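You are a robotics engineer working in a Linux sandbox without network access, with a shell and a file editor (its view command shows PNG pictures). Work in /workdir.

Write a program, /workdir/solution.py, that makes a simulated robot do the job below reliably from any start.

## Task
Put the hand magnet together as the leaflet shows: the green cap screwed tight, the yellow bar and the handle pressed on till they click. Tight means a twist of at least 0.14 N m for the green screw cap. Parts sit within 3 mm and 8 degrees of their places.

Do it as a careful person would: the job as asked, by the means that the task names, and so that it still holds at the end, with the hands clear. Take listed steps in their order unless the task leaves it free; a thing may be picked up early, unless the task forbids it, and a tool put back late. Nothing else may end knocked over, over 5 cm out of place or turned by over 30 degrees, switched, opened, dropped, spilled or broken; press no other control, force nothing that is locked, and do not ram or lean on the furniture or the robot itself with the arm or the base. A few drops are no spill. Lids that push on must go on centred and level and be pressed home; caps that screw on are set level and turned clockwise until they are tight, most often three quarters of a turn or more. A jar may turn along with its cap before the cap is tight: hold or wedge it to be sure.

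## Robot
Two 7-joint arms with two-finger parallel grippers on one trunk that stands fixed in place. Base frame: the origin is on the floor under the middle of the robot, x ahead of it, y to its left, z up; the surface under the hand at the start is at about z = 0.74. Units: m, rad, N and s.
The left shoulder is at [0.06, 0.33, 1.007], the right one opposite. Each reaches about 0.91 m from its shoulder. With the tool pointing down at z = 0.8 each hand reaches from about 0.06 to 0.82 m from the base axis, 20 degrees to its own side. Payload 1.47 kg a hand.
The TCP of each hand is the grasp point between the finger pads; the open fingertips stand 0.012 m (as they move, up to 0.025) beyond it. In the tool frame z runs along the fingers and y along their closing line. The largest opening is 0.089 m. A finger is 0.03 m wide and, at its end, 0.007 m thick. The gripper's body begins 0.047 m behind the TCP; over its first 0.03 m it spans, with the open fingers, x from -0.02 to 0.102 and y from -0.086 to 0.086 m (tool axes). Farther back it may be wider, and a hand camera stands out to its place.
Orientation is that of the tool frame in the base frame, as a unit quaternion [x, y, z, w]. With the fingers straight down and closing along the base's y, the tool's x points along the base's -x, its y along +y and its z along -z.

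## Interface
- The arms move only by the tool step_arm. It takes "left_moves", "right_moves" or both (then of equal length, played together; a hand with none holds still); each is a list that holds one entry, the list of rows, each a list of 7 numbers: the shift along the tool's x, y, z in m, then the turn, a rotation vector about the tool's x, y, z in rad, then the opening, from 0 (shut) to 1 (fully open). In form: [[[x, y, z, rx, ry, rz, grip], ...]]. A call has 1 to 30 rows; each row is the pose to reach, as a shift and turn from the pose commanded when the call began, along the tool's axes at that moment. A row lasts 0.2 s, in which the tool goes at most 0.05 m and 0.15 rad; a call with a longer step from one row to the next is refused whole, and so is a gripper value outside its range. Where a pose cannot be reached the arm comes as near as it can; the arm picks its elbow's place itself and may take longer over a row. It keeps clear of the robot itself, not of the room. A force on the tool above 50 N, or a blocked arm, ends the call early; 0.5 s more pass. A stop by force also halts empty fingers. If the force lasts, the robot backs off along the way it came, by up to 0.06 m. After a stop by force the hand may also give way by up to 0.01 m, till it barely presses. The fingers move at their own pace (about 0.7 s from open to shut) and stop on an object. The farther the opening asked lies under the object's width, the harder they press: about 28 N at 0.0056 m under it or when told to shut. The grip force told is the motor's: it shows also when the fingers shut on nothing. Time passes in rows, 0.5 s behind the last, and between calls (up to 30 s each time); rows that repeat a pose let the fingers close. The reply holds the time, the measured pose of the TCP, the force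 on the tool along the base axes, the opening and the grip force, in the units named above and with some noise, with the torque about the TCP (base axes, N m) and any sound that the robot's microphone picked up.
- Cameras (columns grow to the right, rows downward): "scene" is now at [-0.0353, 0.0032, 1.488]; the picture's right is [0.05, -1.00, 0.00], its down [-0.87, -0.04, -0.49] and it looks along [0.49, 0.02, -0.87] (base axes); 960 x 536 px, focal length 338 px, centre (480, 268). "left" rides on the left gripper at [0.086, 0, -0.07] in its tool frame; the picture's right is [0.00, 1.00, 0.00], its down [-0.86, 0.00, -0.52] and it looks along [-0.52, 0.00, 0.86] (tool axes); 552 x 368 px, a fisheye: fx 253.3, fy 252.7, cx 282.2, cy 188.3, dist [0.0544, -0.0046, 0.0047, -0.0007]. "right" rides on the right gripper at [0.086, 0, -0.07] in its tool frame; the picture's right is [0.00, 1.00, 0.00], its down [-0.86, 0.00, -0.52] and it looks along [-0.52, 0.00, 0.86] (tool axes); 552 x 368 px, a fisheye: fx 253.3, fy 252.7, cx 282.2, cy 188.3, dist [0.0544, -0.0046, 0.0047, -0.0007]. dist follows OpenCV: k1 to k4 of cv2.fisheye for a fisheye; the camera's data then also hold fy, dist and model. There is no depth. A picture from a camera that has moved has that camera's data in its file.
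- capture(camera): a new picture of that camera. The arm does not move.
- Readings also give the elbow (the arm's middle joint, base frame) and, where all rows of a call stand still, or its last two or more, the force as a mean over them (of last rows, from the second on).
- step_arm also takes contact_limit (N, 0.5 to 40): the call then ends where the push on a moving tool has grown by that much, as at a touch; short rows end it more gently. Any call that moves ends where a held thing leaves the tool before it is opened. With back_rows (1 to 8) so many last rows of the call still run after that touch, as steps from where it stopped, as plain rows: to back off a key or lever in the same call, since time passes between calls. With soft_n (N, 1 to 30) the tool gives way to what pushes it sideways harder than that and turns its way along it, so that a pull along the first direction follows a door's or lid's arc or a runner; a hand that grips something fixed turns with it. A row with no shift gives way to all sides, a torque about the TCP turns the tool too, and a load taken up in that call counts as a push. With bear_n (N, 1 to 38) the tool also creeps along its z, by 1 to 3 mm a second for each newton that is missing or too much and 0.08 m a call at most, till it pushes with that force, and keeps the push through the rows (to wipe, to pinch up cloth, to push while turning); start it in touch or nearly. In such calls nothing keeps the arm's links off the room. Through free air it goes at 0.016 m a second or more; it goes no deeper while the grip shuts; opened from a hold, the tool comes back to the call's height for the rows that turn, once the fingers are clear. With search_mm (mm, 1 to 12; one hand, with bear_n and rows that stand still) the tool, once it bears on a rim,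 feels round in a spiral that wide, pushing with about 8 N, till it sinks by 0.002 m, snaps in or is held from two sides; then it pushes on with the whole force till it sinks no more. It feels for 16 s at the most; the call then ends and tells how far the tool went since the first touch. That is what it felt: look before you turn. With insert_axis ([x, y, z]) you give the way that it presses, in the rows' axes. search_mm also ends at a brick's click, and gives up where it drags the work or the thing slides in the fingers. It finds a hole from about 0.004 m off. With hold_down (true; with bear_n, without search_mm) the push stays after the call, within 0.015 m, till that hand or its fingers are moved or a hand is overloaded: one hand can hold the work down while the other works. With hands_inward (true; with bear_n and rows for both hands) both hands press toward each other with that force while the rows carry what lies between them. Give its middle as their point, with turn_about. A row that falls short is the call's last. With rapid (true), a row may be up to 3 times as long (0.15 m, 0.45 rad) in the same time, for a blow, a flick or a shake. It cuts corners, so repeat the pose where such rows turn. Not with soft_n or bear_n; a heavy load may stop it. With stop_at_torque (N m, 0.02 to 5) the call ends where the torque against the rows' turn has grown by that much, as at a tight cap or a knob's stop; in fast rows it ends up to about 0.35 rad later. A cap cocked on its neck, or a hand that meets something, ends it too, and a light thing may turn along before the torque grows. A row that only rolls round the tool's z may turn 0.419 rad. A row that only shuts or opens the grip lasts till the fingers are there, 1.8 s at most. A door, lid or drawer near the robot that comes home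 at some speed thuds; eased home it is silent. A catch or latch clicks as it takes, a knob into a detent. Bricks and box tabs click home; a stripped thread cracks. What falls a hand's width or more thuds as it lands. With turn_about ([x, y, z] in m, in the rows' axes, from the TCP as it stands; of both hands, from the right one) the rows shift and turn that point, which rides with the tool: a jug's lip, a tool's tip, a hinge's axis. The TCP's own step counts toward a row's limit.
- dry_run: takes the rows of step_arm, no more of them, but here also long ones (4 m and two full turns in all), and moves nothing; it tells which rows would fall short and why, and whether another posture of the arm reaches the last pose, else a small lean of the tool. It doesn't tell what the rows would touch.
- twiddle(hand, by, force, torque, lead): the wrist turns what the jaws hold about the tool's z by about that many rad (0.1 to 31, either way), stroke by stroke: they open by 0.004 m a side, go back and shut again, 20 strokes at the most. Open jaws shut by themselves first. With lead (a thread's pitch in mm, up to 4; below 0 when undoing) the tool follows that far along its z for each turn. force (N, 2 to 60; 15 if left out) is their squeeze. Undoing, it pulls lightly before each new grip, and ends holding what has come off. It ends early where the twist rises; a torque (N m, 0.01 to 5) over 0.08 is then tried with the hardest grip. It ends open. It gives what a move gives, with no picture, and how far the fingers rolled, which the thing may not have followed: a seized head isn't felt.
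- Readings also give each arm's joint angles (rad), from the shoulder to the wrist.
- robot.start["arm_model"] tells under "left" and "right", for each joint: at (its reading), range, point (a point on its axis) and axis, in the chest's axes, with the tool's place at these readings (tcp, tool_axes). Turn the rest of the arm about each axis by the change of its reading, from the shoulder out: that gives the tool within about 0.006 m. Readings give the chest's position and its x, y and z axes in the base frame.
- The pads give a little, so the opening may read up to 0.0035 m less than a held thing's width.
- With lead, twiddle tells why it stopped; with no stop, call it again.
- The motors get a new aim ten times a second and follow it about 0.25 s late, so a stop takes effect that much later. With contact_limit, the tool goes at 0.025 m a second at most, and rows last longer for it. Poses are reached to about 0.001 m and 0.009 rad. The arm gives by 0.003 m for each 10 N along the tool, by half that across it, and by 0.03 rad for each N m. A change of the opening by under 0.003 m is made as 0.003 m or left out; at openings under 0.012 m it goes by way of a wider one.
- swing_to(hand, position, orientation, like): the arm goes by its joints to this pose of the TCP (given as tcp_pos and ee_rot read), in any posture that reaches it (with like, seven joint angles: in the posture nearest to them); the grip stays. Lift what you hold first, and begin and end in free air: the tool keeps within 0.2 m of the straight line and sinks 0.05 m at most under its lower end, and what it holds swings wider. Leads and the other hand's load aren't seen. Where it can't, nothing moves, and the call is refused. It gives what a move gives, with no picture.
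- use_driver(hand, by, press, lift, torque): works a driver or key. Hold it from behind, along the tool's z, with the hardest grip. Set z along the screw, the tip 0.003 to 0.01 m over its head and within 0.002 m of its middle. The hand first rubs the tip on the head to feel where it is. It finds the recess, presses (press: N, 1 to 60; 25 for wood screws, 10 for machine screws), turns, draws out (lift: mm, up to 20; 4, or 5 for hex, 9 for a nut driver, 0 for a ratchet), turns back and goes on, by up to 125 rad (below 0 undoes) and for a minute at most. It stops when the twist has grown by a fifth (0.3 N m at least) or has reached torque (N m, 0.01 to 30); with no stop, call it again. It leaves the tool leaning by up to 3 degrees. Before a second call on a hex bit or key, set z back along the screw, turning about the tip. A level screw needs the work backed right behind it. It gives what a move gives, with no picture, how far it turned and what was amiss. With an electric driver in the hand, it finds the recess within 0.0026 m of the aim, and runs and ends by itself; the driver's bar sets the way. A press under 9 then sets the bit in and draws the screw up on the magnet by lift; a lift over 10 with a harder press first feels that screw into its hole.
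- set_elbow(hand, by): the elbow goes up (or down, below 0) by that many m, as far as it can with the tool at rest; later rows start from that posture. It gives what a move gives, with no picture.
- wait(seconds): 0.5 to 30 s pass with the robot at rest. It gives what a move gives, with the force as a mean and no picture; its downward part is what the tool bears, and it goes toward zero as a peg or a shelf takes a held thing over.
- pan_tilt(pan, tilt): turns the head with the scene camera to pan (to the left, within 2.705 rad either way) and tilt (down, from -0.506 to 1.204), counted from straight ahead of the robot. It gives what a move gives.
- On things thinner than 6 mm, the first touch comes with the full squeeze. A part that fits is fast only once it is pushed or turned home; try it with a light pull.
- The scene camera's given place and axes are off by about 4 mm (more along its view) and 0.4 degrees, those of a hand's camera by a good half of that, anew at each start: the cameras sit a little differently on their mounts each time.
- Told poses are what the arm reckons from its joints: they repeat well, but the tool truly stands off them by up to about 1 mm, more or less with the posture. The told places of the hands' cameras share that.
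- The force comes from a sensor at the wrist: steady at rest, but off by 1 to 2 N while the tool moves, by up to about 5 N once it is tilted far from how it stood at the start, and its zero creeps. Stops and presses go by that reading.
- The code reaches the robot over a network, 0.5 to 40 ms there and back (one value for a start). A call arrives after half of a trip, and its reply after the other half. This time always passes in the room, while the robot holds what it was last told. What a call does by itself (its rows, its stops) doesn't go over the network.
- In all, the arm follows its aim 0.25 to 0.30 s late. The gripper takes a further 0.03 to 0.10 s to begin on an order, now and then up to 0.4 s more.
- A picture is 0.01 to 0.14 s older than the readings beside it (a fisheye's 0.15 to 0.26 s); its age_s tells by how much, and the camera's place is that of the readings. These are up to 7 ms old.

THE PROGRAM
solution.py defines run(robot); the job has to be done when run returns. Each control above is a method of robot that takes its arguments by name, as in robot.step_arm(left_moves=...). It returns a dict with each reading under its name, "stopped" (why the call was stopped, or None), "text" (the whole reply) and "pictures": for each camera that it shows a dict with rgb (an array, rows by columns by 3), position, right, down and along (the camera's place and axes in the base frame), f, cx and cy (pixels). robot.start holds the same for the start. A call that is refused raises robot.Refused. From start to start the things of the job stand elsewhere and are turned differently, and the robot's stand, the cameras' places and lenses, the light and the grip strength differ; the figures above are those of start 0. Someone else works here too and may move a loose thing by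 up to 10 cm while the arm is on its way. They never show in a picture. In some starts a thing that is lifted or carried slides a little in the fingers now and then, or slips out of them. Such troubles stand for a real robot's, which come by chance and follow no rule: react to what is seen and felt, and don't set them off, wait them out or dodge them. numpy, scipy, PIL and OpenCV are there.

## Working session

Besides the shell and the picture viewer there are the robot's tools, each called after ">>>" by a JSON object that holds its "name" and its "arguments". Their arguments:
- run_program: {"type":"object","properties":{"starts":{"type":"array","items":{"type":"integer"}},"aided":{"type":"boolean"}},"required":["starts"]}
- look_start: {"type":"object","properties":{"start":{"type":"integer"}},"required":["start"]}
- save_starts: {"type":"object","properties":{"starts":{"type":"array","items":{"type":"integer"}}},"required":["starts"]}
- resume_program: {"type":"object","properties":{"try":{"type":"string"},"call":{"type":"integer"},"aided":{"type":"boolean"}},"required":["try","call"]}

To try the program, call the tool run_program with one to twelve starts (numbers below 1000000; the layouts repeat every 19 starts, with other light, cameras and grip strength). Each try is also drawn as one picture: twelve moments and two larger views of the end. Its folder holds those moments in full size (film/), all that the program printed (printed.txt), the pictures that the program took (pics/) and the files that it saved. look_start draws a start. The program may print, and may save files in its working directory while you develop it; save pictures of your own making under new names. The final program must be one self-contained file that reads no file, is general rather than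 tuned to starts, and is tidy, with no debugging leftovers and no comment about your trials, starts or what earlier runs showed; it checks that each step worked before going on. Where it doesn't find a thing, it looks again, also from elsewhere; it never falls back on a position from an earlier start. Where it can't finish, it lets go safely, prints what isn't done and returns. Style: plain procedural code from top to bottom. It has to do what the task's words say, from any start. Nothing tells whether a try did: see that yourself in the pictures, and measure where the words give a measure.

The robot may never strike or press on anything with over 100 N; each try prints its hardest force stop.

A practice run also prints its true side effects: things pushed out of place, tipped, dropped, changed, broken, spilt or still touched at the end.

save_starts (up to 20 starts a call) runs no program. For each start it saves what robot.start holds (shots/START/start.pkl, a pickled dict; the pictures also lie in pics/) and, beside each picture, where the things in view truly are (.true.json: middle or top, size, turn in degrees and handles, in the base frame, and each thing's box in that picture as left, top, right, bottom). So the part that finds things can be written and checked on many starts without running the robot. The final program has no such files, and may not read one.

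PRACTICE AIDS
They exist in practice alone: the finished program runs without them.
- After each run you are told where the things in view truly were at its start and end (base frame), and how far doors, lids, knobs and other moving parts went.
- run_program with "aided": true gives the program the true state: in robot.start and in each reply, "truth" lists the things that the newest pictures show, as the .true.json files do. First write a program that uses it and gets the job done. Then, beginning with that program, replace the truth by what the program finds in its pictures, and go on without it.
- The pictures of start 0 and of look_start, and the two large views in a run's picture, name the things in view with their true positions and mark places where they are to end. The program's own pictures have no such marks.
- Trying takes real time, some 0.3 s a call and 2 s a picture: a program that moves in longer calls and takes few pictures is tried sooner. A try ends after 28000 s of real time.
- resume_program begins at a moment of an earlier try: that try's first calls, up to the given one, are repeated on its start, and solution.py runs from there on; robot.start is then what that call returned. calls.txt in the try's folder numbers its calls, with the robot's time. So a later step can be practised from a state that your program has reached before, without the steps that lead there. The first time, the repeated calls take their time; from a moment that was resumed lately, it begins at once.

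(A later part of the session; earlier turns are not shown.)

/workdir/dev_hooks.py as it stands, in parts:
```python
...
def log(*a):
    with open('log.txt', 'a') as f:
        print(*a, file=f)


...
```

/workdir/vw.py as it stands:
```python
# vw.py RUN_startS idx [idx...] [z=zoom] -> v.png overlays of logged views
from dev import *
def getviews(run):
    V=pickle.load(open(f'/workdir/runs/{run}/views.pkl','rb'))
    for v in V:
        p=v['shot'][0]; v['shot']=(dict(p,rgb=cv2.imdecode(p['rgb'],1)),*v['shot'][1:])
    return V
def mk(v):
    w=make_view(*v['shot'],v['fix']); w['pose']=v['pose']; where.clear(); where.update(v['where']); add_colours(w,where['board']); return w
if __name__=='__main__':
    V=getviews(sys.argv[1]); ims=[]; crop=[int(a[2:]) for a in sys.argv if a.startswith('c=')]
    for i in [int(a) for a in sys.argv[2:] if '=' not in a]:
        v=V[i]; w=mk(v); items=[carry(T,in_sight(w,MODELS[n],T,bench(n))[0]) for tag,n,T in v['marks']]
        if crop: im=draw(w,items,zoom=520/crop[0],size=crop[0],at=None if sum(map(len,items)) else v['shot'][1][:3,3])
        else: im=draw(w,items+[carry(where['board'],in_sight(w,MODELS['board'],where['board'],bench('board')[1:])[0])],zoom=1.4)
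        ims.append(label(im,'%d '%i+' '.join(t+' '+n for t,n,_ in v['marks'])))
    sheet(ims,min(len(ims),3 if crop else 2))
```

```bash
cd /workdir && export OMP_NUM_THREADS=1 && sed -n '/===== handle/,$p' runs/043_start97/log.txt | head -62 | cut -c1-200; echo; echo ------; sed -n '/===== handle/,$p' runs/043_start99/log.txt | grep -v "^    #.*step_arm [a-z]*  \[.*w 0.0[12][09]" | head -90 | cut -c1-200
```

```text
===== handle after call 259 real 839s
PLAN handle left merit 17.9 pick lean 3 place lean 100 cam up 0.00 heading 405 open 0.033 depth 6.9 aside -0.0 hold 0.105 low 0.801 [0.73 0.34 0.06 2.05 0.03 0.78 2.63] [ 0.48 -0.22 -0.14  2.97  2.69 
    #260 462s step_arm left  [439.   81.7 934.1] F [-0.1, 0.0, 0.0] T [0.02, 0.0, -0.01] w 0.0328 0.0   
    #261 464s swing_to left  [430.6  23.4 931.6] F [0.2, 0.1, 0.4] T [-0.01, 0.06, 0.0] w 0.0328 0.0   [0.6 0.1 0.1 2.  0.  1.  0.8]
    #262 467s swing_to left  [413.4 -34.8 926.1] F [0.1, -0.2, -0.3] T [0.04, 0.04, -0.01] w 0.0328 0.1   [0.7 0.2 0.1 1.9 0.  1.  2.6]
    #263 469s step_arm left  [414.5 -35.3 822.1] F [0.3, -0.1, 0.5] T [0.02, 0.05, -0.01] w 0.0328 0.1   
  view 36 left drift [-3.21 -1.05  0.68] [ 0.17 -0.19  0.06] board 0.75 n 216
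there 0.75 handle [364.6 -50.4 769.3] tilt 102.7 yaw 106.6 
    #266 474s step_arm left {'contact_limit': 4} [413.8 -35.7 776.7] F [0.5, -0.4, 0.4] T [0.07, 0.09, -0.01] w 0.0328 0.1   
  view 37 left drift [-2.6  -1.14  0.95] [ 0.16 -0.04 -0.09] board 0.67 n 167
there 0.70 handle [364.9 -50.4 769.7] tilt 102.8 yaw 106.4 
    #269 476s step_arm left  [413.8 -35.6 776.8] F [0.6, -0.2, 0.3] T [0.04, 0.1, -0.01] w 0.0328 0.1   
    #270 477s step_arm left  [413.8 -35.6 776.7] F [0.5, -0.3, 0.4] T [0.05, 0.08, -0.01] w 0.0179 27.8   
    #271 479s step_arm left  [413.8 -34.9 957.1] F [0.5, -0.1, -0.7] T [0.03, 0.07, -0.01] w 0.0179 27.6   
    #272 481s swing_to left  [316.2 -53.5 969.7] F [0.2, -0.1, -0.6] T [0.02, 0.02, -0.03] w 0.0179 28.1   [ 0.7 -0.  -0.   2.2  0.9  1.1  1.3]
    #273 483s swing_to left  [ 346.2  -42.5 1030.7] F [-0.2, -0.6, -1.0] T [-0.06, 0.0, 0.02] w 0.0176 28.1   [ 0.6 -0.2 -0.1  2.6  1.8  1.2 -0. ]
    #274 486s swing_to left  [ 428.8   94.3 1030.2] F [0.6, -1.3, -1.3] T [-0.1, -0.09, 0.05] w 0.0176 28.2   [ 0.5 -0.4 -0.1  3.   2.7  1.2 -1.4]
    #275 487s step_arm left  [428.6  94.8 984.9] F [0.4, -1.2, -1.2] T [-0.1, -0.07, 0.06] w 0.0176 28.1   
  view 38 left drift [-2.54 -0.73 -0.66] [-0.09  0.11  0.02] board 0.47 n 167
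in hand handle [0.17 0.58] [ 2.   1.5 -4.9][-9.9  0.8  0.3]
held handle [442.7  79.6 940.9] tilt 10.2 yaw 46.0 
NOTE replan1
    #278 490s step_arm left  [ 428.2   94.7 1035.3] F [0.1, -1.1, -1.2] T [-0.08, -0.05, 0.09] w 0.0176 27.9   
    #279 492s swing_to left  [ 350.1  -10.4 1067.5] F [0.1, -0.9, -1.5] T [-0.13, 0.01, -0.02] w 0.0176 28.1   [ 0.5 -0.4 -0.1  2.7  1.8  1.2 -1. ]
    #280 494s swing_to left  [ 319.8   11.8 1028.1] F [0.0, -0.8, -0.9] T [0.03, 0.04, -0.05] w 0.0176 27.6   [ 0.5 -0.3 -0.   2.4  0.9  1.2 -0.6]
    #281 496s swing_to left  [ 409.2  111.4 1038.9] F [0.2, -0.2, -0.4] T [0.03, 0.05, -0.01] w 0.0176 27.5   [ 0.5 -0.3  0.   2.1  0.1  1.2 -0.2]
    #282 498s swing_to left  [406.7 140.8 983.2] F [0.2, 0.0, 0.3] T [-0.07, 0.05, 0.01] w 0.0176 27.9   [ 0.7  0.1  0.1  2.  -0.6  1.6 -1.3]
    #283 500s swing_to left  [ 436.1   66.8 1034.4] F [0.7, -0.6, -0.1] T [-0.06, 0.04, 0.12] w 0.0176 27.7   [ 1.1  0.5  0.   1.8 -1.2  2.  -2.3]
    #284 501s step_arm left  [436.5  67.8 987.9] F [0.4, -0.8, 0.0] T [-0.07, 0.04, 0.1] w 0.0176 27.8   
  view 39 left drift [-2.04 -2.43 -0.63] [-0.02 -0.14  0.04] board 0.73 n 198
in hand handle [0.26 0.34] [-1.6 -1.9 -2.3][-3.3 -3.1  0.5]
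held handle [441.4  78.3 939.3] tilt 3.6 yaw 146.7 
goal 0.72 cap [440.1  79.4 811. ] tilt 0.0 yaw 179.7 
    #287 503s step_arm left  [437.   70.9 991.2] F [0.2, -0.5, 0.2] T [-0.1, 0.05, 0.05] w 0.0176 27.7   
    #288 506s step_arm left {'contact_limit': 4} [437.5  70.7 942.4] F [0.1, -0.3, 0.5] T [-0.13, 0.07, 0.01] w 0.0176 28.0   
    #289 511s step_arm left {'contact_limit': 3} [437.6  71.2 913.9] F [0.8, -0.4, 1.9] T [-0.12, 0.06, 0.09] w 0.0176 28.2  stopped in row 22 (left hand): the force on the tool changed by as much as 
thread handle 0.0 0.0 foot 0.8069 low 0.8010
    #290 512s step_arm left  [437.5  71.2 913.9] F [0.6, -0.2, 0.7] T [-0.09, 0.07, 0.08] w 0.026 0.0   
    #291 513s step_arm left  [416.3  31.2 916.3] F [0.8, -0.4, 1.0] T [-0.12, 0.08, 0.11] w 0.026 0.0   
    #292 515s step_arm left  [416.4  31.2 916.3] F [0.7, -0.3, 1.1] T [-0.14, 0.09, 0.1] w 0.0661 0.2   
    #293 516s step_arm left  [416.7  31.1 975.2] F [0.1, -0.2, 0.6] T [-0.08, 0.05, 0.0] w 0.0661 0.0   
    #294 518s swing_to left  [415.4  91.7 931.6] F [0.1, -0.5, 0.5] T [-0.13, 0.09, 0.01] w 0.0661 0.3   [ 0.9  0.3 -0.   1.8 -0.5  1.6 -1.2]
    #295 520s swing_to left  [441.3  82.4 980.5] F [0.0, 0.0, -0.2] T [0.02, 0.02, -0.01] w 0.0661 0.0   [ 0.7 -0.1 -0.2  2.1 -0.   1.1 -0. ]
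  view 40 left drift [-1.88 -2.48 -0.37] [-0.18  0.1  -0.01] board 0.75 n 589
sitting 0.41 handle [439.5  81.8 860.2] tilt 2.8 yaw 156.5 
    #298 522s step_arm left  [441.3  82.2 980.4] F [-0.1, -0.2, -0.3] T [0.03, 0.0, -0.01] w 0.0204 0.1   
    #299 526s swing_to left  [441.3  82.6 930.8] F [0.2, -0.1, 0.6] T [-0.03, 0.04, -0.01] w 0.0204 0.2   [ 0.7 -0.  -0.1  2.2 -0.   1.   2.4]
    #302 530s step_arm left  [441.1  82.6 930.6] F [-0.3, -0.3, 0.3] T [0.03, -0.02, -0.01] w 0.0204 0.1   
    #305 534s step_arm left  [441.1  82.4 930.8] F [-0.9, -0.8, 0.6] T [0.06, 0.05, 0.0] w 0.0199 0.1   
    #308 538s step_arm left  [439.8  82.1 930.9] F [-2.4, 0.3, 0.5] T [-0.05, 0.06, 0.04] w 0.0204 0.6   
  view 41 left drift [-2.53 -3.26  0.27] [ 0.09 -0.08 -0.  ] board 0.70 n 394
  view 42 left drift [-2.69 -3.44  0.13] [ 0.02 -0.12 -0.39] board 0.71 n 760
  view 43 left drift [-1.8  -3.22 -0.31] [-0.08  0.15 -0.09] board 0.71 n 387
  view 44 left drift [-2.32 -3.4   0.27] [ 0.02 -0.04 -0.17] board 0.80 n 543
search 0.04 handle [526.6 208.5 768.5] tilt 93.5 yaw -166.6 
    #311 550s swing_to left  [408.4 165.7 939.5] F [0.1, -0.3, 0.4] T [0.04, 0.02, -0.01] w 0.0204 0.0   [ 0.4 -0.2  0.   2.4 -0.   1.  -0. ]
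    #312 554s swing_to left  [361.3 233.4 930. ] F [0.3, 0.1, 0.0] T [-0.01, 0.07, -0.01] w 0.0204 0.1   [ 0.4 -0.5 -0.   2.6 -0.   1.   2.3]
    #315 558s step_arm left  [361.6 232.6 930.1] F [0.1, -0.1, -0.2] T [0.02, 0.04, 0.0] w 0.0204 0.1   
    #318 562s step_arm left  [361.1 233.4 929.8] F [0.0, -0.1, 0.1] T [0.02, 0.02, -0.01] w 0.0204 0.1   
    #321 566s step_arm left  [361.2 233.1 929.8] F [-0.1, 0.3, 0.2] T [-0.05, 0.01, 0.0] w 0.0204 0.0   
  view 45 left drift [-6.4  -2.29 -0.41] [ 0.04 -0.22 -0.22] board 0.45 n 469
  view 46 left drift [-5.81 -3.86 -0.39] [-0.66  0.2  -0.13] board 0.46 n 566

------
===== handle after call 323 real 978s
PLAN handle right merit 18.6 pick lean 2 place lean 100 cam up 0.00 heading 105 open 0.033 depth 3.8 aside -0.0 hold 0.105 low 0.801 [ 0.74  0.85  0.04  1.2   0.01  1.09 -0.8 ] [ 0.86  0.23  0.03  2.4
    #324 557s step_arm right  [540.1  28.8 926.1] F [0.4, 0.1, -0.6] T [-0.01, 0.05, 0.02] w 0.0328 0.0   
    #325 559s swing_to right  [538.4 138.7 924.6] F [0.4, 0.3, -0.6] T [-0.03, 0.04, 0.02] w 0.0328 0.0   [ 0.7  0.8  0.1  1.   0.   1.3 -0.8]
    #326 560s step_arm right  [538.4 138.  826.8] F [0.4, 0.0, -0.3] T [0.0, 0.05, 0.01] w 0.0328 0.2   
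  view 53 right drift [-1.22  1.6   1.59] [ 0.08 -0.27 -0.09] board 0.66 n 248
there 0.61 handle [490.4 142.2 770.7] tilt 101.9 yaw 89.4 
    #329 565s step_arm right {'contact_limit': 4} [538.8 139.9 780.1] F [0.3, -0.1, -0.3] T [0.02, 0.03, 0.03] w 0.0328 0.0   
  view 54 right drift [-1.47  1.99  1.58] [ 0.09 -0.27 -0.02] board 0.72 n 183
there 0.60 handle [490.4 142.1 770. ] tilt 102.2 yaw 89.5 
    #332 567s step_arm right  [539.9 139.9 780.3] F [0.3, 0.3, -0.4] T [-0.04, 0.03, 0.02] w 0.0328 0.0   
    #333 568s step_arm right  [540.6 140.4 783.4] F [-0.2, -0.4, 3.7] T [-0.03, 0.04, 0.02] w 0.0179 28.0   
    #334 569s step_arm right  [540.3 139.3 868.7] F [0.5, 0.0, -0.8] T [-0.01, 0.07, 0.01] w 0.0 22.9  stopped in row 4 (right hand): the held thing left the tool; the commanded pose is now the measur
LOST handle [0.54 0.14 0.87]
    #335 571s step_arm right  [540.1 138.  923.7] F [0.4, 0.1, 0.1] T [-0.01, 0.05, 0.03] w 0.0 22.8   
    #336 573s swing_to right  [ 547.5 -365.  1065.2] F [0.6, 0.3, -0.4] T [-0.04, 0.07, 0.01] w 0.0 22.2   [ 0.1  0.  -0.1  1.7 -0.1  1.4 -1.5]
    #337 576s swing_to right  [ 223.3 -552.  1021.4] F [0.4, 0.0, -0.6] T [0.01, 0.05, 0.02] w 0.0 22.5   [-0.5 -0.8 -0.3  2.5 -0.2  1.4 -2.3]
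    #339 581s swing_to left  [ 436.7  435.6 1011.6] F [-0.1, -0.6, -0.8] T [0.09, -0.01, 0.02] w 0.0199 0.0   [-0.1 -0.3 -0.2  2.2 -0.1  1.2  0. ]
    #340 584s swing_to left  [536.8 140.2 929.6] F [-0.2, -0.5, -0.8] T [0.07, -0.03, 0.02] w 0.0199 0.1   [ 0.4  0.2 -0.   1.9  0.   1.   2.4]
  view 55 left drift [-1.58 -1.48  0.35] [-0.    0.06  0.04] board 0.69 n 505
  view 56 left drift [-0.48 -0.65  0.24] [-0.12  0.19 -0.02] board 0.72 n 619
  view 57 left drift [-0.92 -1.03  0.82] [-0.12  0.09 -0.01] board 0.69 n 352
  view 58 left drift [-1.6  -1.12  0.13] [-0.    0.08 -0.04] board 0.70 n 444
search 0.67 handle [481.9 142.4 770.4] tilt 102.9 yaw 92.3 
PLAN handle right merit 17.6 pick lean 3 place lean 100 cam up 0.00 heading 105 open 0.033 depth 1.7 aside 0.0 hold 0.105 low 0.801 [ 0.75  0.88  0.04  1.13  0.    1.17 -0.83] [ 0.86  0.23  0.03  2.43
    #352 606s swing_to left  [ 220.2  550.8 1019.5] F [-0.1, -0.5, -0.3] T [0.07, 0.0, 0.01] w 0.0199 0.0   [-0.5 -0.8 -0.3  2.5 -0.2  1.4 -2.3]
    #353 607s step_arm right  [ 223.6 -552.1 1021.2] F [0.4, 0.1, -0.4] T [0.0, 0.04, 0.01] w 0.0328 0.1   
    #354 610s swing_to right  [ 548.4 -364.7 1068.5] F [0.2, 0.1, -0.7] T [-0.02, 0.03, 0.0] w 0.0328 0.2   [ 0.1  0.  -0.1  1.7 -0.1  1.4 -1.6]
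    #355 612s swing_to right  [534.6 141.3 924. ] F [0.1, 0.1, -0.7] T [0.0, 0.03, 0.01] w 0.0328 0.1   [ 0.7  0.8  0.1  0.9 -0.   1.4 -0.8]
    #356 614s step_arm right  [534.1 142.9 827.3] F [0.3, 0.1, -0.6] T [0.0, 0.04, 0.01] w 0.0328 0.1   
  view 59 right drift [-1.56  1.17  1.88] [ 0.12 -0.33 -0.1 ] board 0.67 n 270
there 0.68 handle [482.  142.6 769.8] tilt 103.0 yaw 92.4 
    #359 619s step_arm right {'contact_limit': 4} [531.3 143.8 781. ] F [0.4, -0.1, -0.3] T [0.03, 0.06, 0.01] w 0.0328 0.1   
  view 60 right drift [-1.52  1.68  1.66] [ 0.04 -0.32  0.01] board 0.71 n 188
there 0.65 handle [482.  142.3 769.5] tilt 102.9 yaw 92.5 
    #362 621s step_arm right  [531.6 143.6 781. ] F [0.3, -0.2, -0.2] T [0.04, 0.05, 0.01] w 0.0328 0.0   
    #363 622s step_arm right  [531.7 143.5 781.9] F [0.2, -0.2, -0.6] T [0.04, 0.01, 0.01] w 0.0164 27.7   
    #364 624s step_arm right  [531.8 143.8 931.3] F [0.3, -0.2, -1.4] T [0.04, 0.03, 0.01] w 0.0164 27.5   
    #365 627s swing_to right  [ 557.2 -109.3  989.6] F [0.3, 0.3, -0.8] T [-0.06, 0.01, -0.04] w 0.0164 28.2   [ 0.7  0.3  0.   1.8 -0.9  1.3  0.1]
    #366 629s swing_to right  [ 586.3  -96.  1019.8] F [-0.1, 0.4, -0.9] T [-0.03, -0.05, -0.03] w 0.0164 28.1   [ 0.8  0.2 -0.   2.1 -1.7  1.3  0.7]
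    #367 631s swing_to right  [ 542.2    1.  1009.2] F [-1.9, 0.7, -0.8] T [0.02, -0.08, -0.09] w 0.0 22.2  stopped (right hand): the held thing left the tool; the commanded pose is now the measured o
LOST handle [0.54 0.   1.01]
    #368 634s swing_to right  [ 545.1 -407.2 1062.6] F [0.1, 0.6, -0.4] T [-0.05, -0.03, -0.04] w 0.0 22.8   [ 0.4 -0.1 -0.1  2.4 -1.6  1.3 -0. ]
    #369 636s swing_to right  [ 333.3 -584.1 1028.7] F [0.7, 0.1, -0.6] T [-0.06, 0.09, -0.06] w 0.0 22.3   [-0.1 -0.4 -0.2  2.4 -0.9  1.4 -1.1]
    #370 638s swing_to right  [ 223.3 -550.4 1020.6] F [0.2, -0.1, -0.3] T [0.03, 0.04, 0.02] w 0.0 23.2   [-0.5 -0.8 -0.3  2.5 -0.2  1.4 -2.3]
    #371 641s swing_to left  [ 483.1  401.4 1030.1] F [0.0, -0.8, -0.6] T [0.1, 0.02, 0.02] w 0.0199 0.0   [-0.  -0.2 -0.1  2.1 -0.1  1.3  0. ]
    #372 644s swing_to left  [541.6   4.  929.7] F [-0.6, -0.4, -0.8] T [0.06, -0.08, 0.02] w 0.0199 0.0   [ 0.6  0.4  0.   1.6 -0.   1.1  2.3]
  view 61 left drift [-2.37 -0.79  0.59] [ 0.01 -0.07 -0.02] board 0.66 n 374
  view 62 left drift [-0.5  -0.76  0.65] [-0.07  0.24 -0.01] board 0.78 n 755
  view 63 left drift [-1.69 -1.36  0.89] [-0.1  -0.01  0.02] board 0.68 n 368
  view 64 left drift [-2.24 -0.99  0.1 ] [-0.    0.04 -0.07] board 0.72 n 583
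search 0.18 handle [685.3  -6.8 773.5] tilt 115.5 yaw -61.5 
    #384 663s swing_to left  [ 482.8  402.5 1031.1] F [-0.1, -0.6, -0.4] T [0.09, -0.02, 0.02] w 0.0199 0.1   [ 0.  -0.2 -0.1  2.1 -0.1  1.3 -2.3]
    #385 664s swing_to left  [ 220.8  550.7 1020. ] F [0.1, -0.6, -0.8] T [0.09, 0.02, 0.02] w 0.0199 0.0   [-0.5 -0.8 -0.3  2.5 -0.2  1.4 -2.3]
    #386 666s step_arm right  [ 222.7 -550.8 1020.6] F [0.0, -0.1, -0.4] T [0.01, 0.0, 0.01] w 0.0659 0.1   
    #387 669s swing_to right  [ 493.  -395.9 1059.7] F [0.2, 0.1, -0.4] T [-0.01, 0.03, 0.01] w 0.0659 0.0   [ 0.  -0.1 -0.1  1.9 -0.1  1.3 -1.1]
    #388 672s swing_to right  [543.3  28.5 978.3] F [0.3, 0.1, -0.6] T [0.0, 0.03, 0.01] w 0.0659 0.1   [ 0.6  0.5  0.   1.4 -0.   1.3 -0. ]
  view 65 right drift [-0.26  0.56  1.2 ] [-0.16 -0.16 -0.11] board 0.69 n 550
sitting 0.25 handle [539.9  34.7 856.7] tilt 3.7 yaw 89.9 
    #391 676s swing_to right  [ 492.8 -395.6 1058.8] F [0.4, 0.0, -0.6] T [-0.01, 0.06, 0.01] w 0.0659 0.1   [ 0.1 -0.2 -0.2  1.9 -0.1  1.3 -1.1]
    #392 678s swing_to right  [ 221.1 -550.5 1018.3] F [0.4, 0.0, -0.5] T [0.01, 0.06, 0.02] w 0.0659 0.1   [-0.5 -0.8 -0.3  2.5 -0.2  1.4 -2.3]
    #393 681s swing_to left  [ 483.4  401.5 1030.2] F [0.2, -0.6, -0.8] T [0.09, 0.03, 0.02] w 0.0199 0.1   [ 0.  -0.2 -0.1  2.1 -0.1  1.3  0. ]
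    #394 684s swing_to left  [541.    2.9 929.4] F [0.0, -0.6, -0.6] T [0.09, 0.0, 0.02] w 0.0199 0.0   [ 0.6  0.4  0.   1.6 -0.   1.1  2.3]
  view 66 left drift [-2.21 -0.74  0.59] [ 0.02 -0.06  0.02] board 0.67 n 374
  view 67 left drift [-0.34 -0.91  0.53] [-0.06  0.25 -0.03] board 0.78 n 756
  view 68 left drift [-1.48 -1.3   0.99] [-0.05 -0.01  0.06] board 0.69 n 365
  view 69 left drift [-2.22 -0.74  0.26] [ 0.    0.03 -0.05] board 0.72 n 582
search 0.16 handle [685.3  -9.  770.3] tilt 107.7 yaw -58.1 
    #406 704s swing_to left  [512.9  98.  938.1] F [-0.1, -0.8, -0.8] T [0.11, -0.01, 0.02] w 0.0199 0.0   [ 0.4  0.2  0.1  1.9 -0.   1.1  0. ]
    #407 708s swing_to left  [463.1 182.3 929.6] F [0.2, -0.9, -0.7] T [0.13, 0.03, 0.02] w 0.0199 0.2   [ 0.4 -0.1 -0.   2.3 -0.   1.   2.4]
  view 70 left drift [-1.85 -1.39 -0.81] [-0.04 -0.16  0.06] board 0.65 n 432
  view 71 left drift [-0.8  -0.76  0.52] [-0.05  0.07 -0.05] board 0.63 n 584
  view 72 left drift [-0.81 -0.63  0.2 ] [-0.21  0.06  0.1 ] board 0.66 n 305
  view 73 left drift [-1.51 -0.69 -0.01] [-0.1   0.07 -0.02] board 0.72 n 543
search 0.16 handle [682.3  -9.2 770.7] tilt 102.7 yaw -70.7 
    #419 726s swing_to left  [ 221.   550.2 1020.1] F [-0.2, -0.9, -1.2] T [0.11, -0.02, 0.02] w 0.0199 0.1   [-0.5 -0.8 -0.3  2.5 -0.2  1.4 -2.2]
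    #421 730s swing_to right  [ 460.6 -117.7  928.4] F [0.2, 0.3, -0.5] T [-0.02, 0.02, 0.02] w 0.0203 0.1   [ 0.4 -0.   0.1  2.2  0.   1.  -2.4]
  view 74 right drift [-1.17  0.32 -0.12] [-0.06 -0.32 -0.01] board 0.73 n 635
  view 75 right drift [-0.64  0.2   0.43] [-0.02 -0.17 -0.1 ] board 0.69 n 234
  view 76 right drift [-0.92  1.01  0.31] [-0.15 -0.25 -0.05] board 0.68 n 539
  view 77 right drift [-1.06  0.52  0.09] [-0.15 -0.34  0.01] board 0.69 n 387
search 0.36 handle [595.2 -35.4 768.4] tilt 103.1 yaw 89.2 
    #433 751s swing_to right  [ 416.  -409.8  998. ] F [0.2, -0.1, -0.4] T [0.01, 0.02, 0.01] w 0.0203 0.0   [-0.  -0.4 -0.2  2.3 -0.1  1.2  0. ]
    #434 754s swing_to right  [ 221.9 -550.8 1020.3] F [0.3, -0.2, -0.6] T [0.03, 0.05, 0.02] w 0.0203 0.1   [-0.5 -0.8 -0.3  2.5 -0.2  1.4 -2.2]
    #435 757s swing_to left  [419.9 364.4 998.7] F [0.3, -0.6, -0.4] T [0.08, 0.05, 0.02] w 0.0199 0.1   [ 0.1 -0.4 -0.1  2.3 -0.1  1.2  0. ]
    #436 761s swing_to left  [392.3  31.3 929.6] F [-0.1, -0.7, -0.6] T [0.09, -0.02, 0.02] w 0.0199 0.1   [ 0.6 -0.   0.1  2.2 -0.   1.   2.4]
  view 78 left drift [-2.12 -0.35 -0.04] [-0.07  0.02  0.09] board 0.70 n 582
  view 79 left drift [-1.64  0.18 -0.1 ] [-0.07 -0.02 -0.04] board 0.71 n 342
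  view 80 left drift [-1.2  -0.93 -0.47] [-0.01  0.08  0.02] board 0.69 n 576
  view 81 left drift [-1.36 -0.69  0.  ] [0.03 0.05 0.01] board 0.81 n 683
```

```bash
cd /workdir && export OMP_NUM_THREADS=1 && python vw.py 043_start97 37 38 39 40 && cp v.png v1.png && python vw.py 043_start99 54 60 65 74
```

```text
(no output)
```

View /workdir/v1.png

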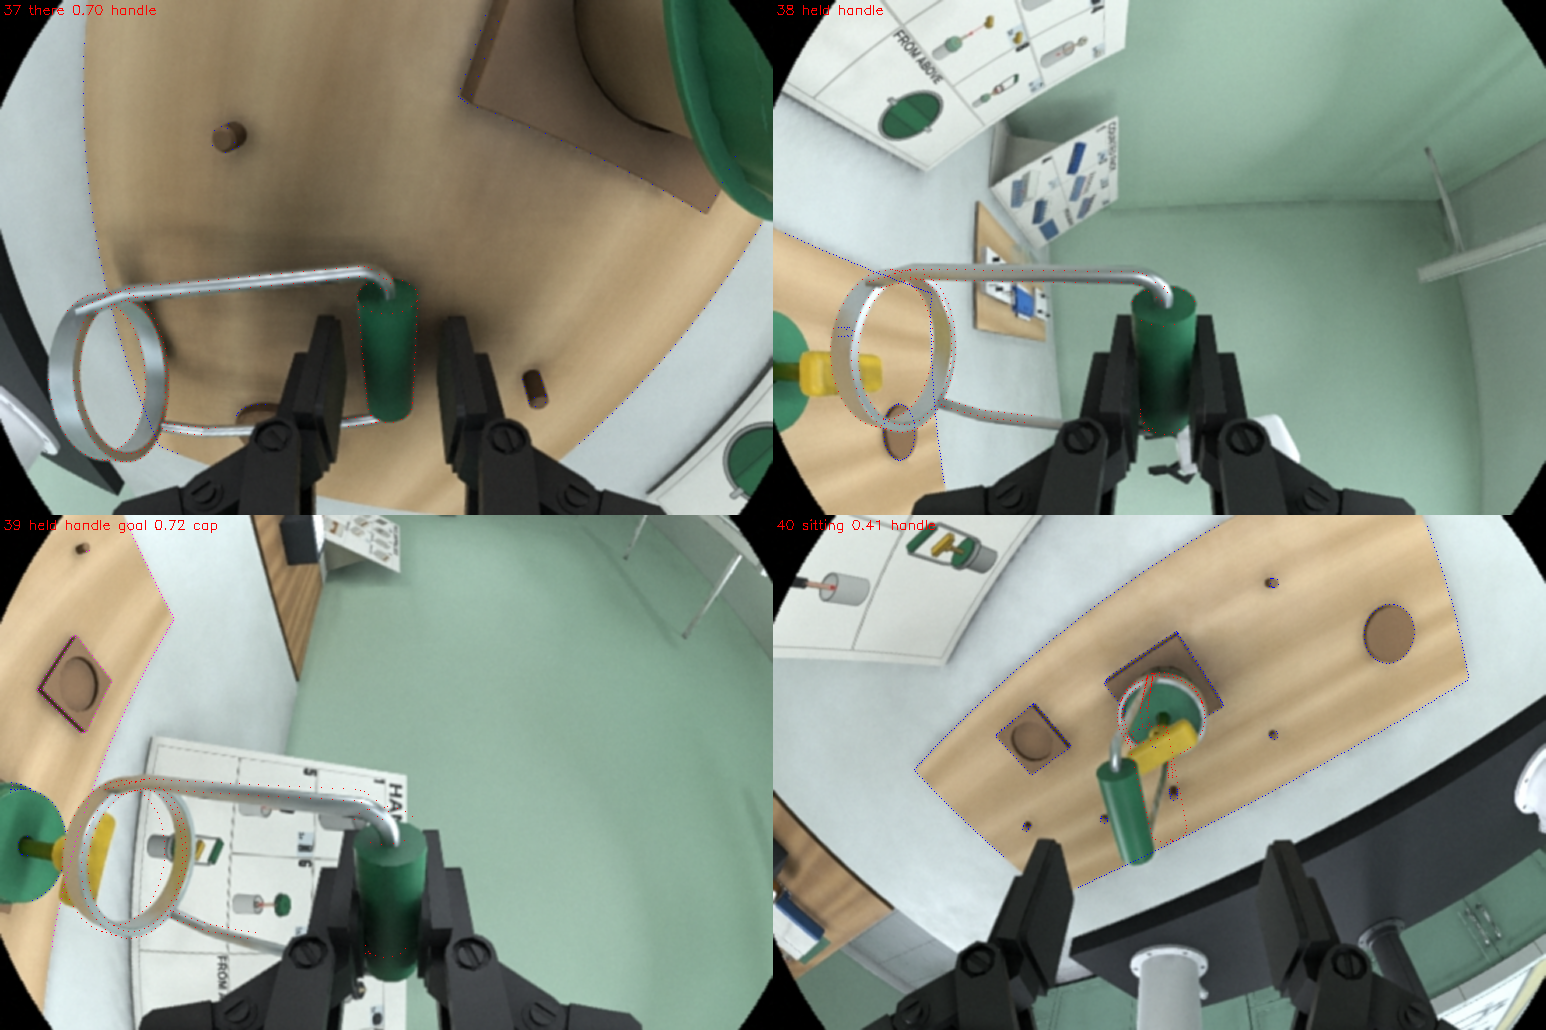

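View /workdir/v.png

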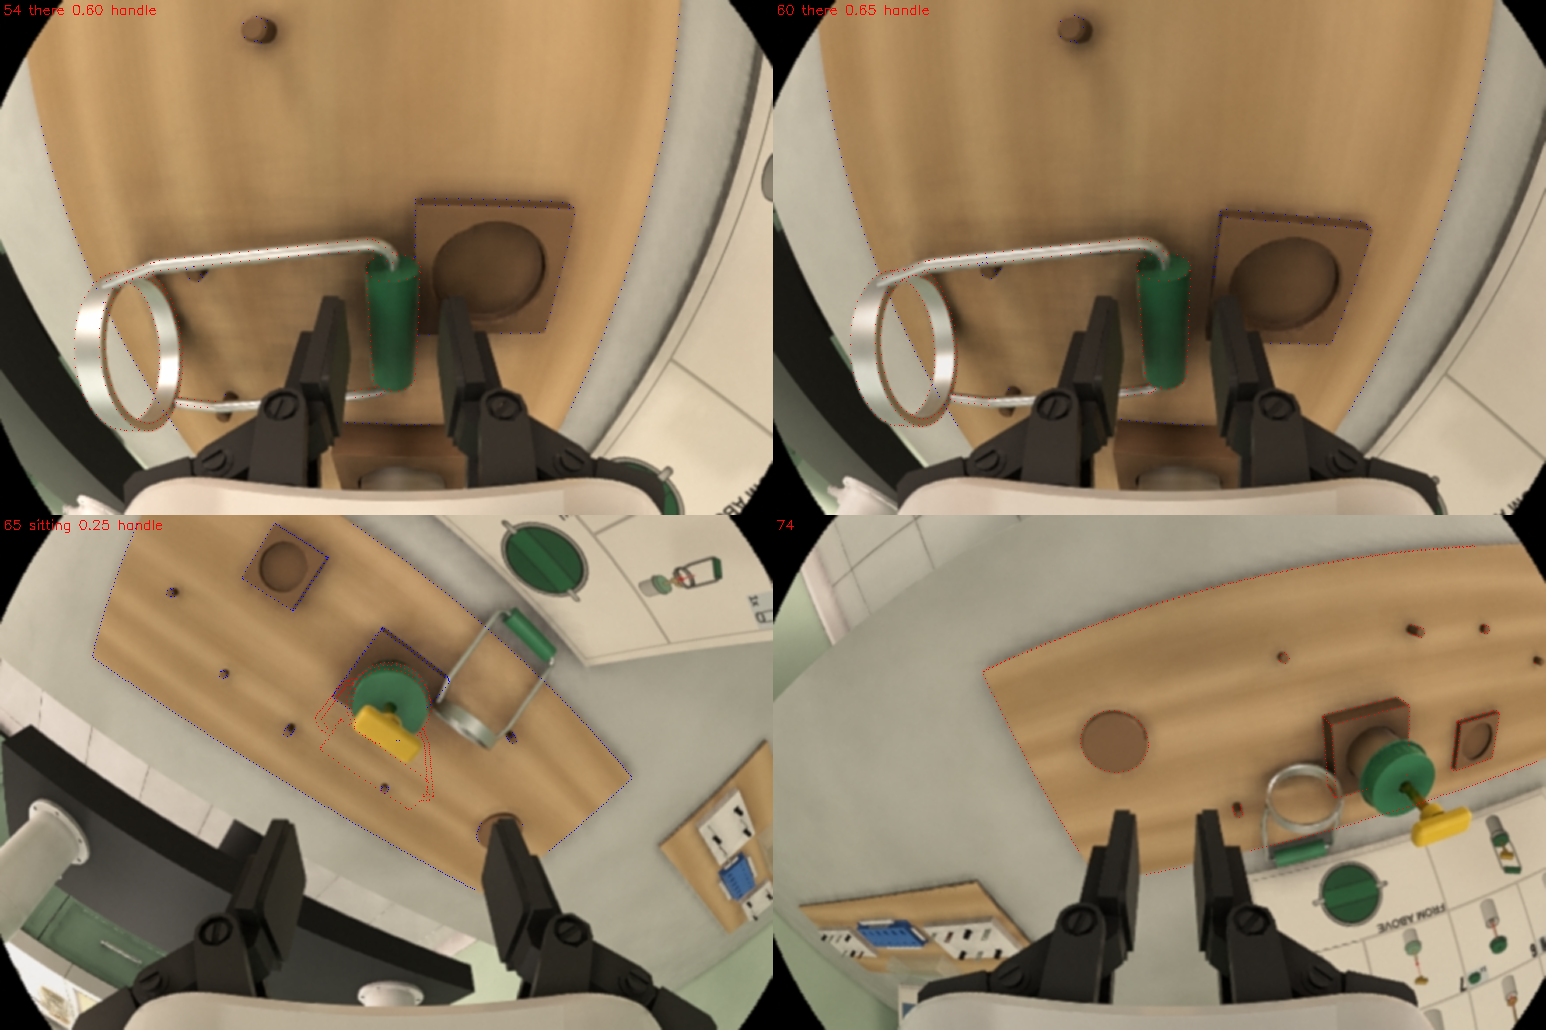

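```bash
cd /workdir
cat > t55.py <<'EOF'
import glob,re,numpy as np,collections,sys
np.set_printoptions(precision=2,suppress=True,linewidth=220)
R=collections.defaultdict(list); S=collections.defaultdict(list); D=collections.defaultdict(list)
for d in sorted(glob.glob('runs/*')):
    if d[5:8] not in sys.argv[1:]: continue
    try: L=open(d+'/log.txt').read().splitlines()
    except: continue
    seen=set()
    for l in L:
        w=l.split()
        if l.startswith('in hand') and w[2] not in seen:
            R[w[2]].append(max(map(float,re.findall(r'[\d.]+',l.split(']')[0])))); seen.add(w[2])
        if l.startswith('sitting'): S[w[2]].append(float(w[1]))
        if l.startswith('PLAN') and w[2]!='None': D[w[1]].append(float(w[w.index('depth')+1]))
for k,v in R.items(): print('hand',k,len(v),np.sort(v)[:12],'median %.2f'%np.median(v))
for k,v in S.items(): print('sit',k,len(v),np.sort(v)[:12],'median %.2f'%np.median(v))
for k,v in D.items(): print('depth',k,len(v),np.sort(v)[:16],'median %.2f'%np.median(v))
EOF
python t55.py 019 027 030 042 043; grep -h "in hand handle" runs/0{19,27,30,42,43}*/log.txt | awk '{print}' | grep -v "\[0\.\([0-9]*\) *0\.\1 *\]" | cut -c1-100
```

```text
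hand rod 51 [0.56 0.57 0.58 0.58 0.59 0.6  0.61 0.61 0.62 0.64 0.64 0.64] median 0.70
hand magnet 51 [0.53 0.58 0.59 0.59 0.6  0.6  0.6  0.6  0.61 0.61 0.61 0.61] median 0.63
hand buffer 50 [0.42 0.44 0.45 0.45 0.46 0.46 0.47 0.47 0.47 0.47 0.47 0.47] median 0.51
hand spring 49 [0.31 0.37 0.38 0.4  0.41 0.42 0.42 0.43 0.43 0.43 0.43 0.43] median 0.47
hand cap 49 [0.57 0.59 0.59 0.59 0.59 0.6  0.6  0.6  0.6  0.6  0.61 0.61] median 0.63
hand bar 49 [0.66 0.66 0.67 0.67 0.67 0.67 0.68 0.68 0.68 0.69 0.69 0.69] median 0.72
hand handle 48 [0.46 0.47 0.48 0.48 0.49 0.49 0.5  0.53 0.53 0.53 0.54 0.54] median 0.56
sit rod 51 [0.35 0.36 0.4  0.4  0.42 0.45 0.45 0.46 0.46 0.46 0.47 0.47] median 0.53
sit magnet 50 [0.   0.08 0.14 0.14 0.14 0.15 0.16 0.17 0.17 0.17 0.17 0.17] median 0.23
sit buffer 50 [0.31 0.31 0.32 0.34 0.34 0.35 0.35 0.36 0.37 0.39 0.39 0.39] median 0.41
sit spring 49 [0.49 0.5  0.53 0.53 0.55 0.55 0.56 0.56 0.57 0.58 0.58 0.58] median 0.62
sit cap 49 [0.61 0.61 0.62 0.62 0.62 0.63 0.64 0.64 0.66 0.66 0.66 0.66] median 0.69
sit bar 49 [0.53 0.56 0.56 0.57 0.57 0.57 0.58 0.58 0.58 0.58 0.59 0.59] median 0.61
sit handle 49 [0.25 0.41 0.6  0.62 0.63 0.63 0.63 0.63 0.64 0.64 0.64 0.65] median 0.67
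depth rod 59 [2.8 4.3 5.3 5.5 5.7 5.8 5.9 5.9 6.3 6.8 7.  7.1 7.3 7.4 7.6 7.6] median 12.00
depth magnet 64 [3.5 3.9 3.9 3.9 3.9 3.9 3.9 3.9 3.9 4.  4.  4.1 4.2 4.2 4.2 4.3] median 4.90
depth buffer 54 [2.4 2.4 2.5 2.7 2.8 2.8 2.8 2.8 2.8 2.8 2.8 2.9 2.9 2.9 2.9 2.9] median 3.25
depth spring 49 [ 3.9  4.1  4.2  4.5  7.4  7.5 12.  12.  12.  12.  12.  12.  12.  12.  12.  12. ] median 12.00
depth cap 55 [6.9 6.9 7.  7.  7.  7.  7.1 7.1 7.2 7.2 7.2 7.2 7.2 7.2 7.2 7.3] median 7.60
depth bar 68 [1.6 2.5 3.9 4.4 4.5 4.8 4.8 4.9 5.1 5.2 5.4 5.5 5.5 5.6 5.7 5.7] median 6.20
depth handle 55 [1.3 1.4 1.5 1.7 1.9 2.  2.4 2.5 2.7 3.2 3.8 3.8 4.  4.7 4.8 4.9] median 6.20
in hand handle [0.25 0.56] [-0.7  1.7  1.1][-3.9  1.5 -0.1]
in hand handle [0.47 0.55] [0.5 1.6 1.3][-0.5  1.7  0.3]
in hand handle [0.4  0.55] [ 0.2 -0.2 -0.5][ 2.6 -0.6  0.4]
in hand handle [0.4  0.55] [ 0.4 -0.1 -0.8][ 2.8 -0.9  0.5]
in hand handle [0.29 0.49] [-0.5  1.1 -3.6][-4.5  1.6 -0.2]
in hand handle [0.5  0.57] [-1.3 -0.5 -1.8][-1.5  1.3  0.4]
in hand handle [0.5  0.58] [-1.5 -0.9 -1.7][-1.6  1.1  0.4]
in hand handle [0.49 0.59] [-1.  -0.5 -1.8][-1.8  1.5  0.3]
in hand handle [0.48 0.58] [-1.2 -0.3 -1.7][-1.9  1.6  0.3]
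in hand handle [0.58 0.65] [ 1.5 -0.2 -0.2][ 0.3 -2.  -0.1]
in hand handle [0.37 0.59] [ 0.8  0.9 -3.1][ 3.2  0.2 -0.1]
in hand handle [0.29 0.55] [ 0.6 -0.1 -3. ][-4.2  1.4  0.6]
in hand handle [0.49 0.56] [1.5 0.2 0.3][ 0.9 -1.5 -0.2]
in hand handle [0.53 0.6 ] [-0.5  2.2  2.1][-0.  -2.   0.1]
in hand handle [0.17 0.58] [ 2.   1.5 -4.9][-9.9  0.8  0.3]
in hand handle [0.26 0.34] [-1.6 -1.9 -2.3][-3.3 -3.1  0.5]
```

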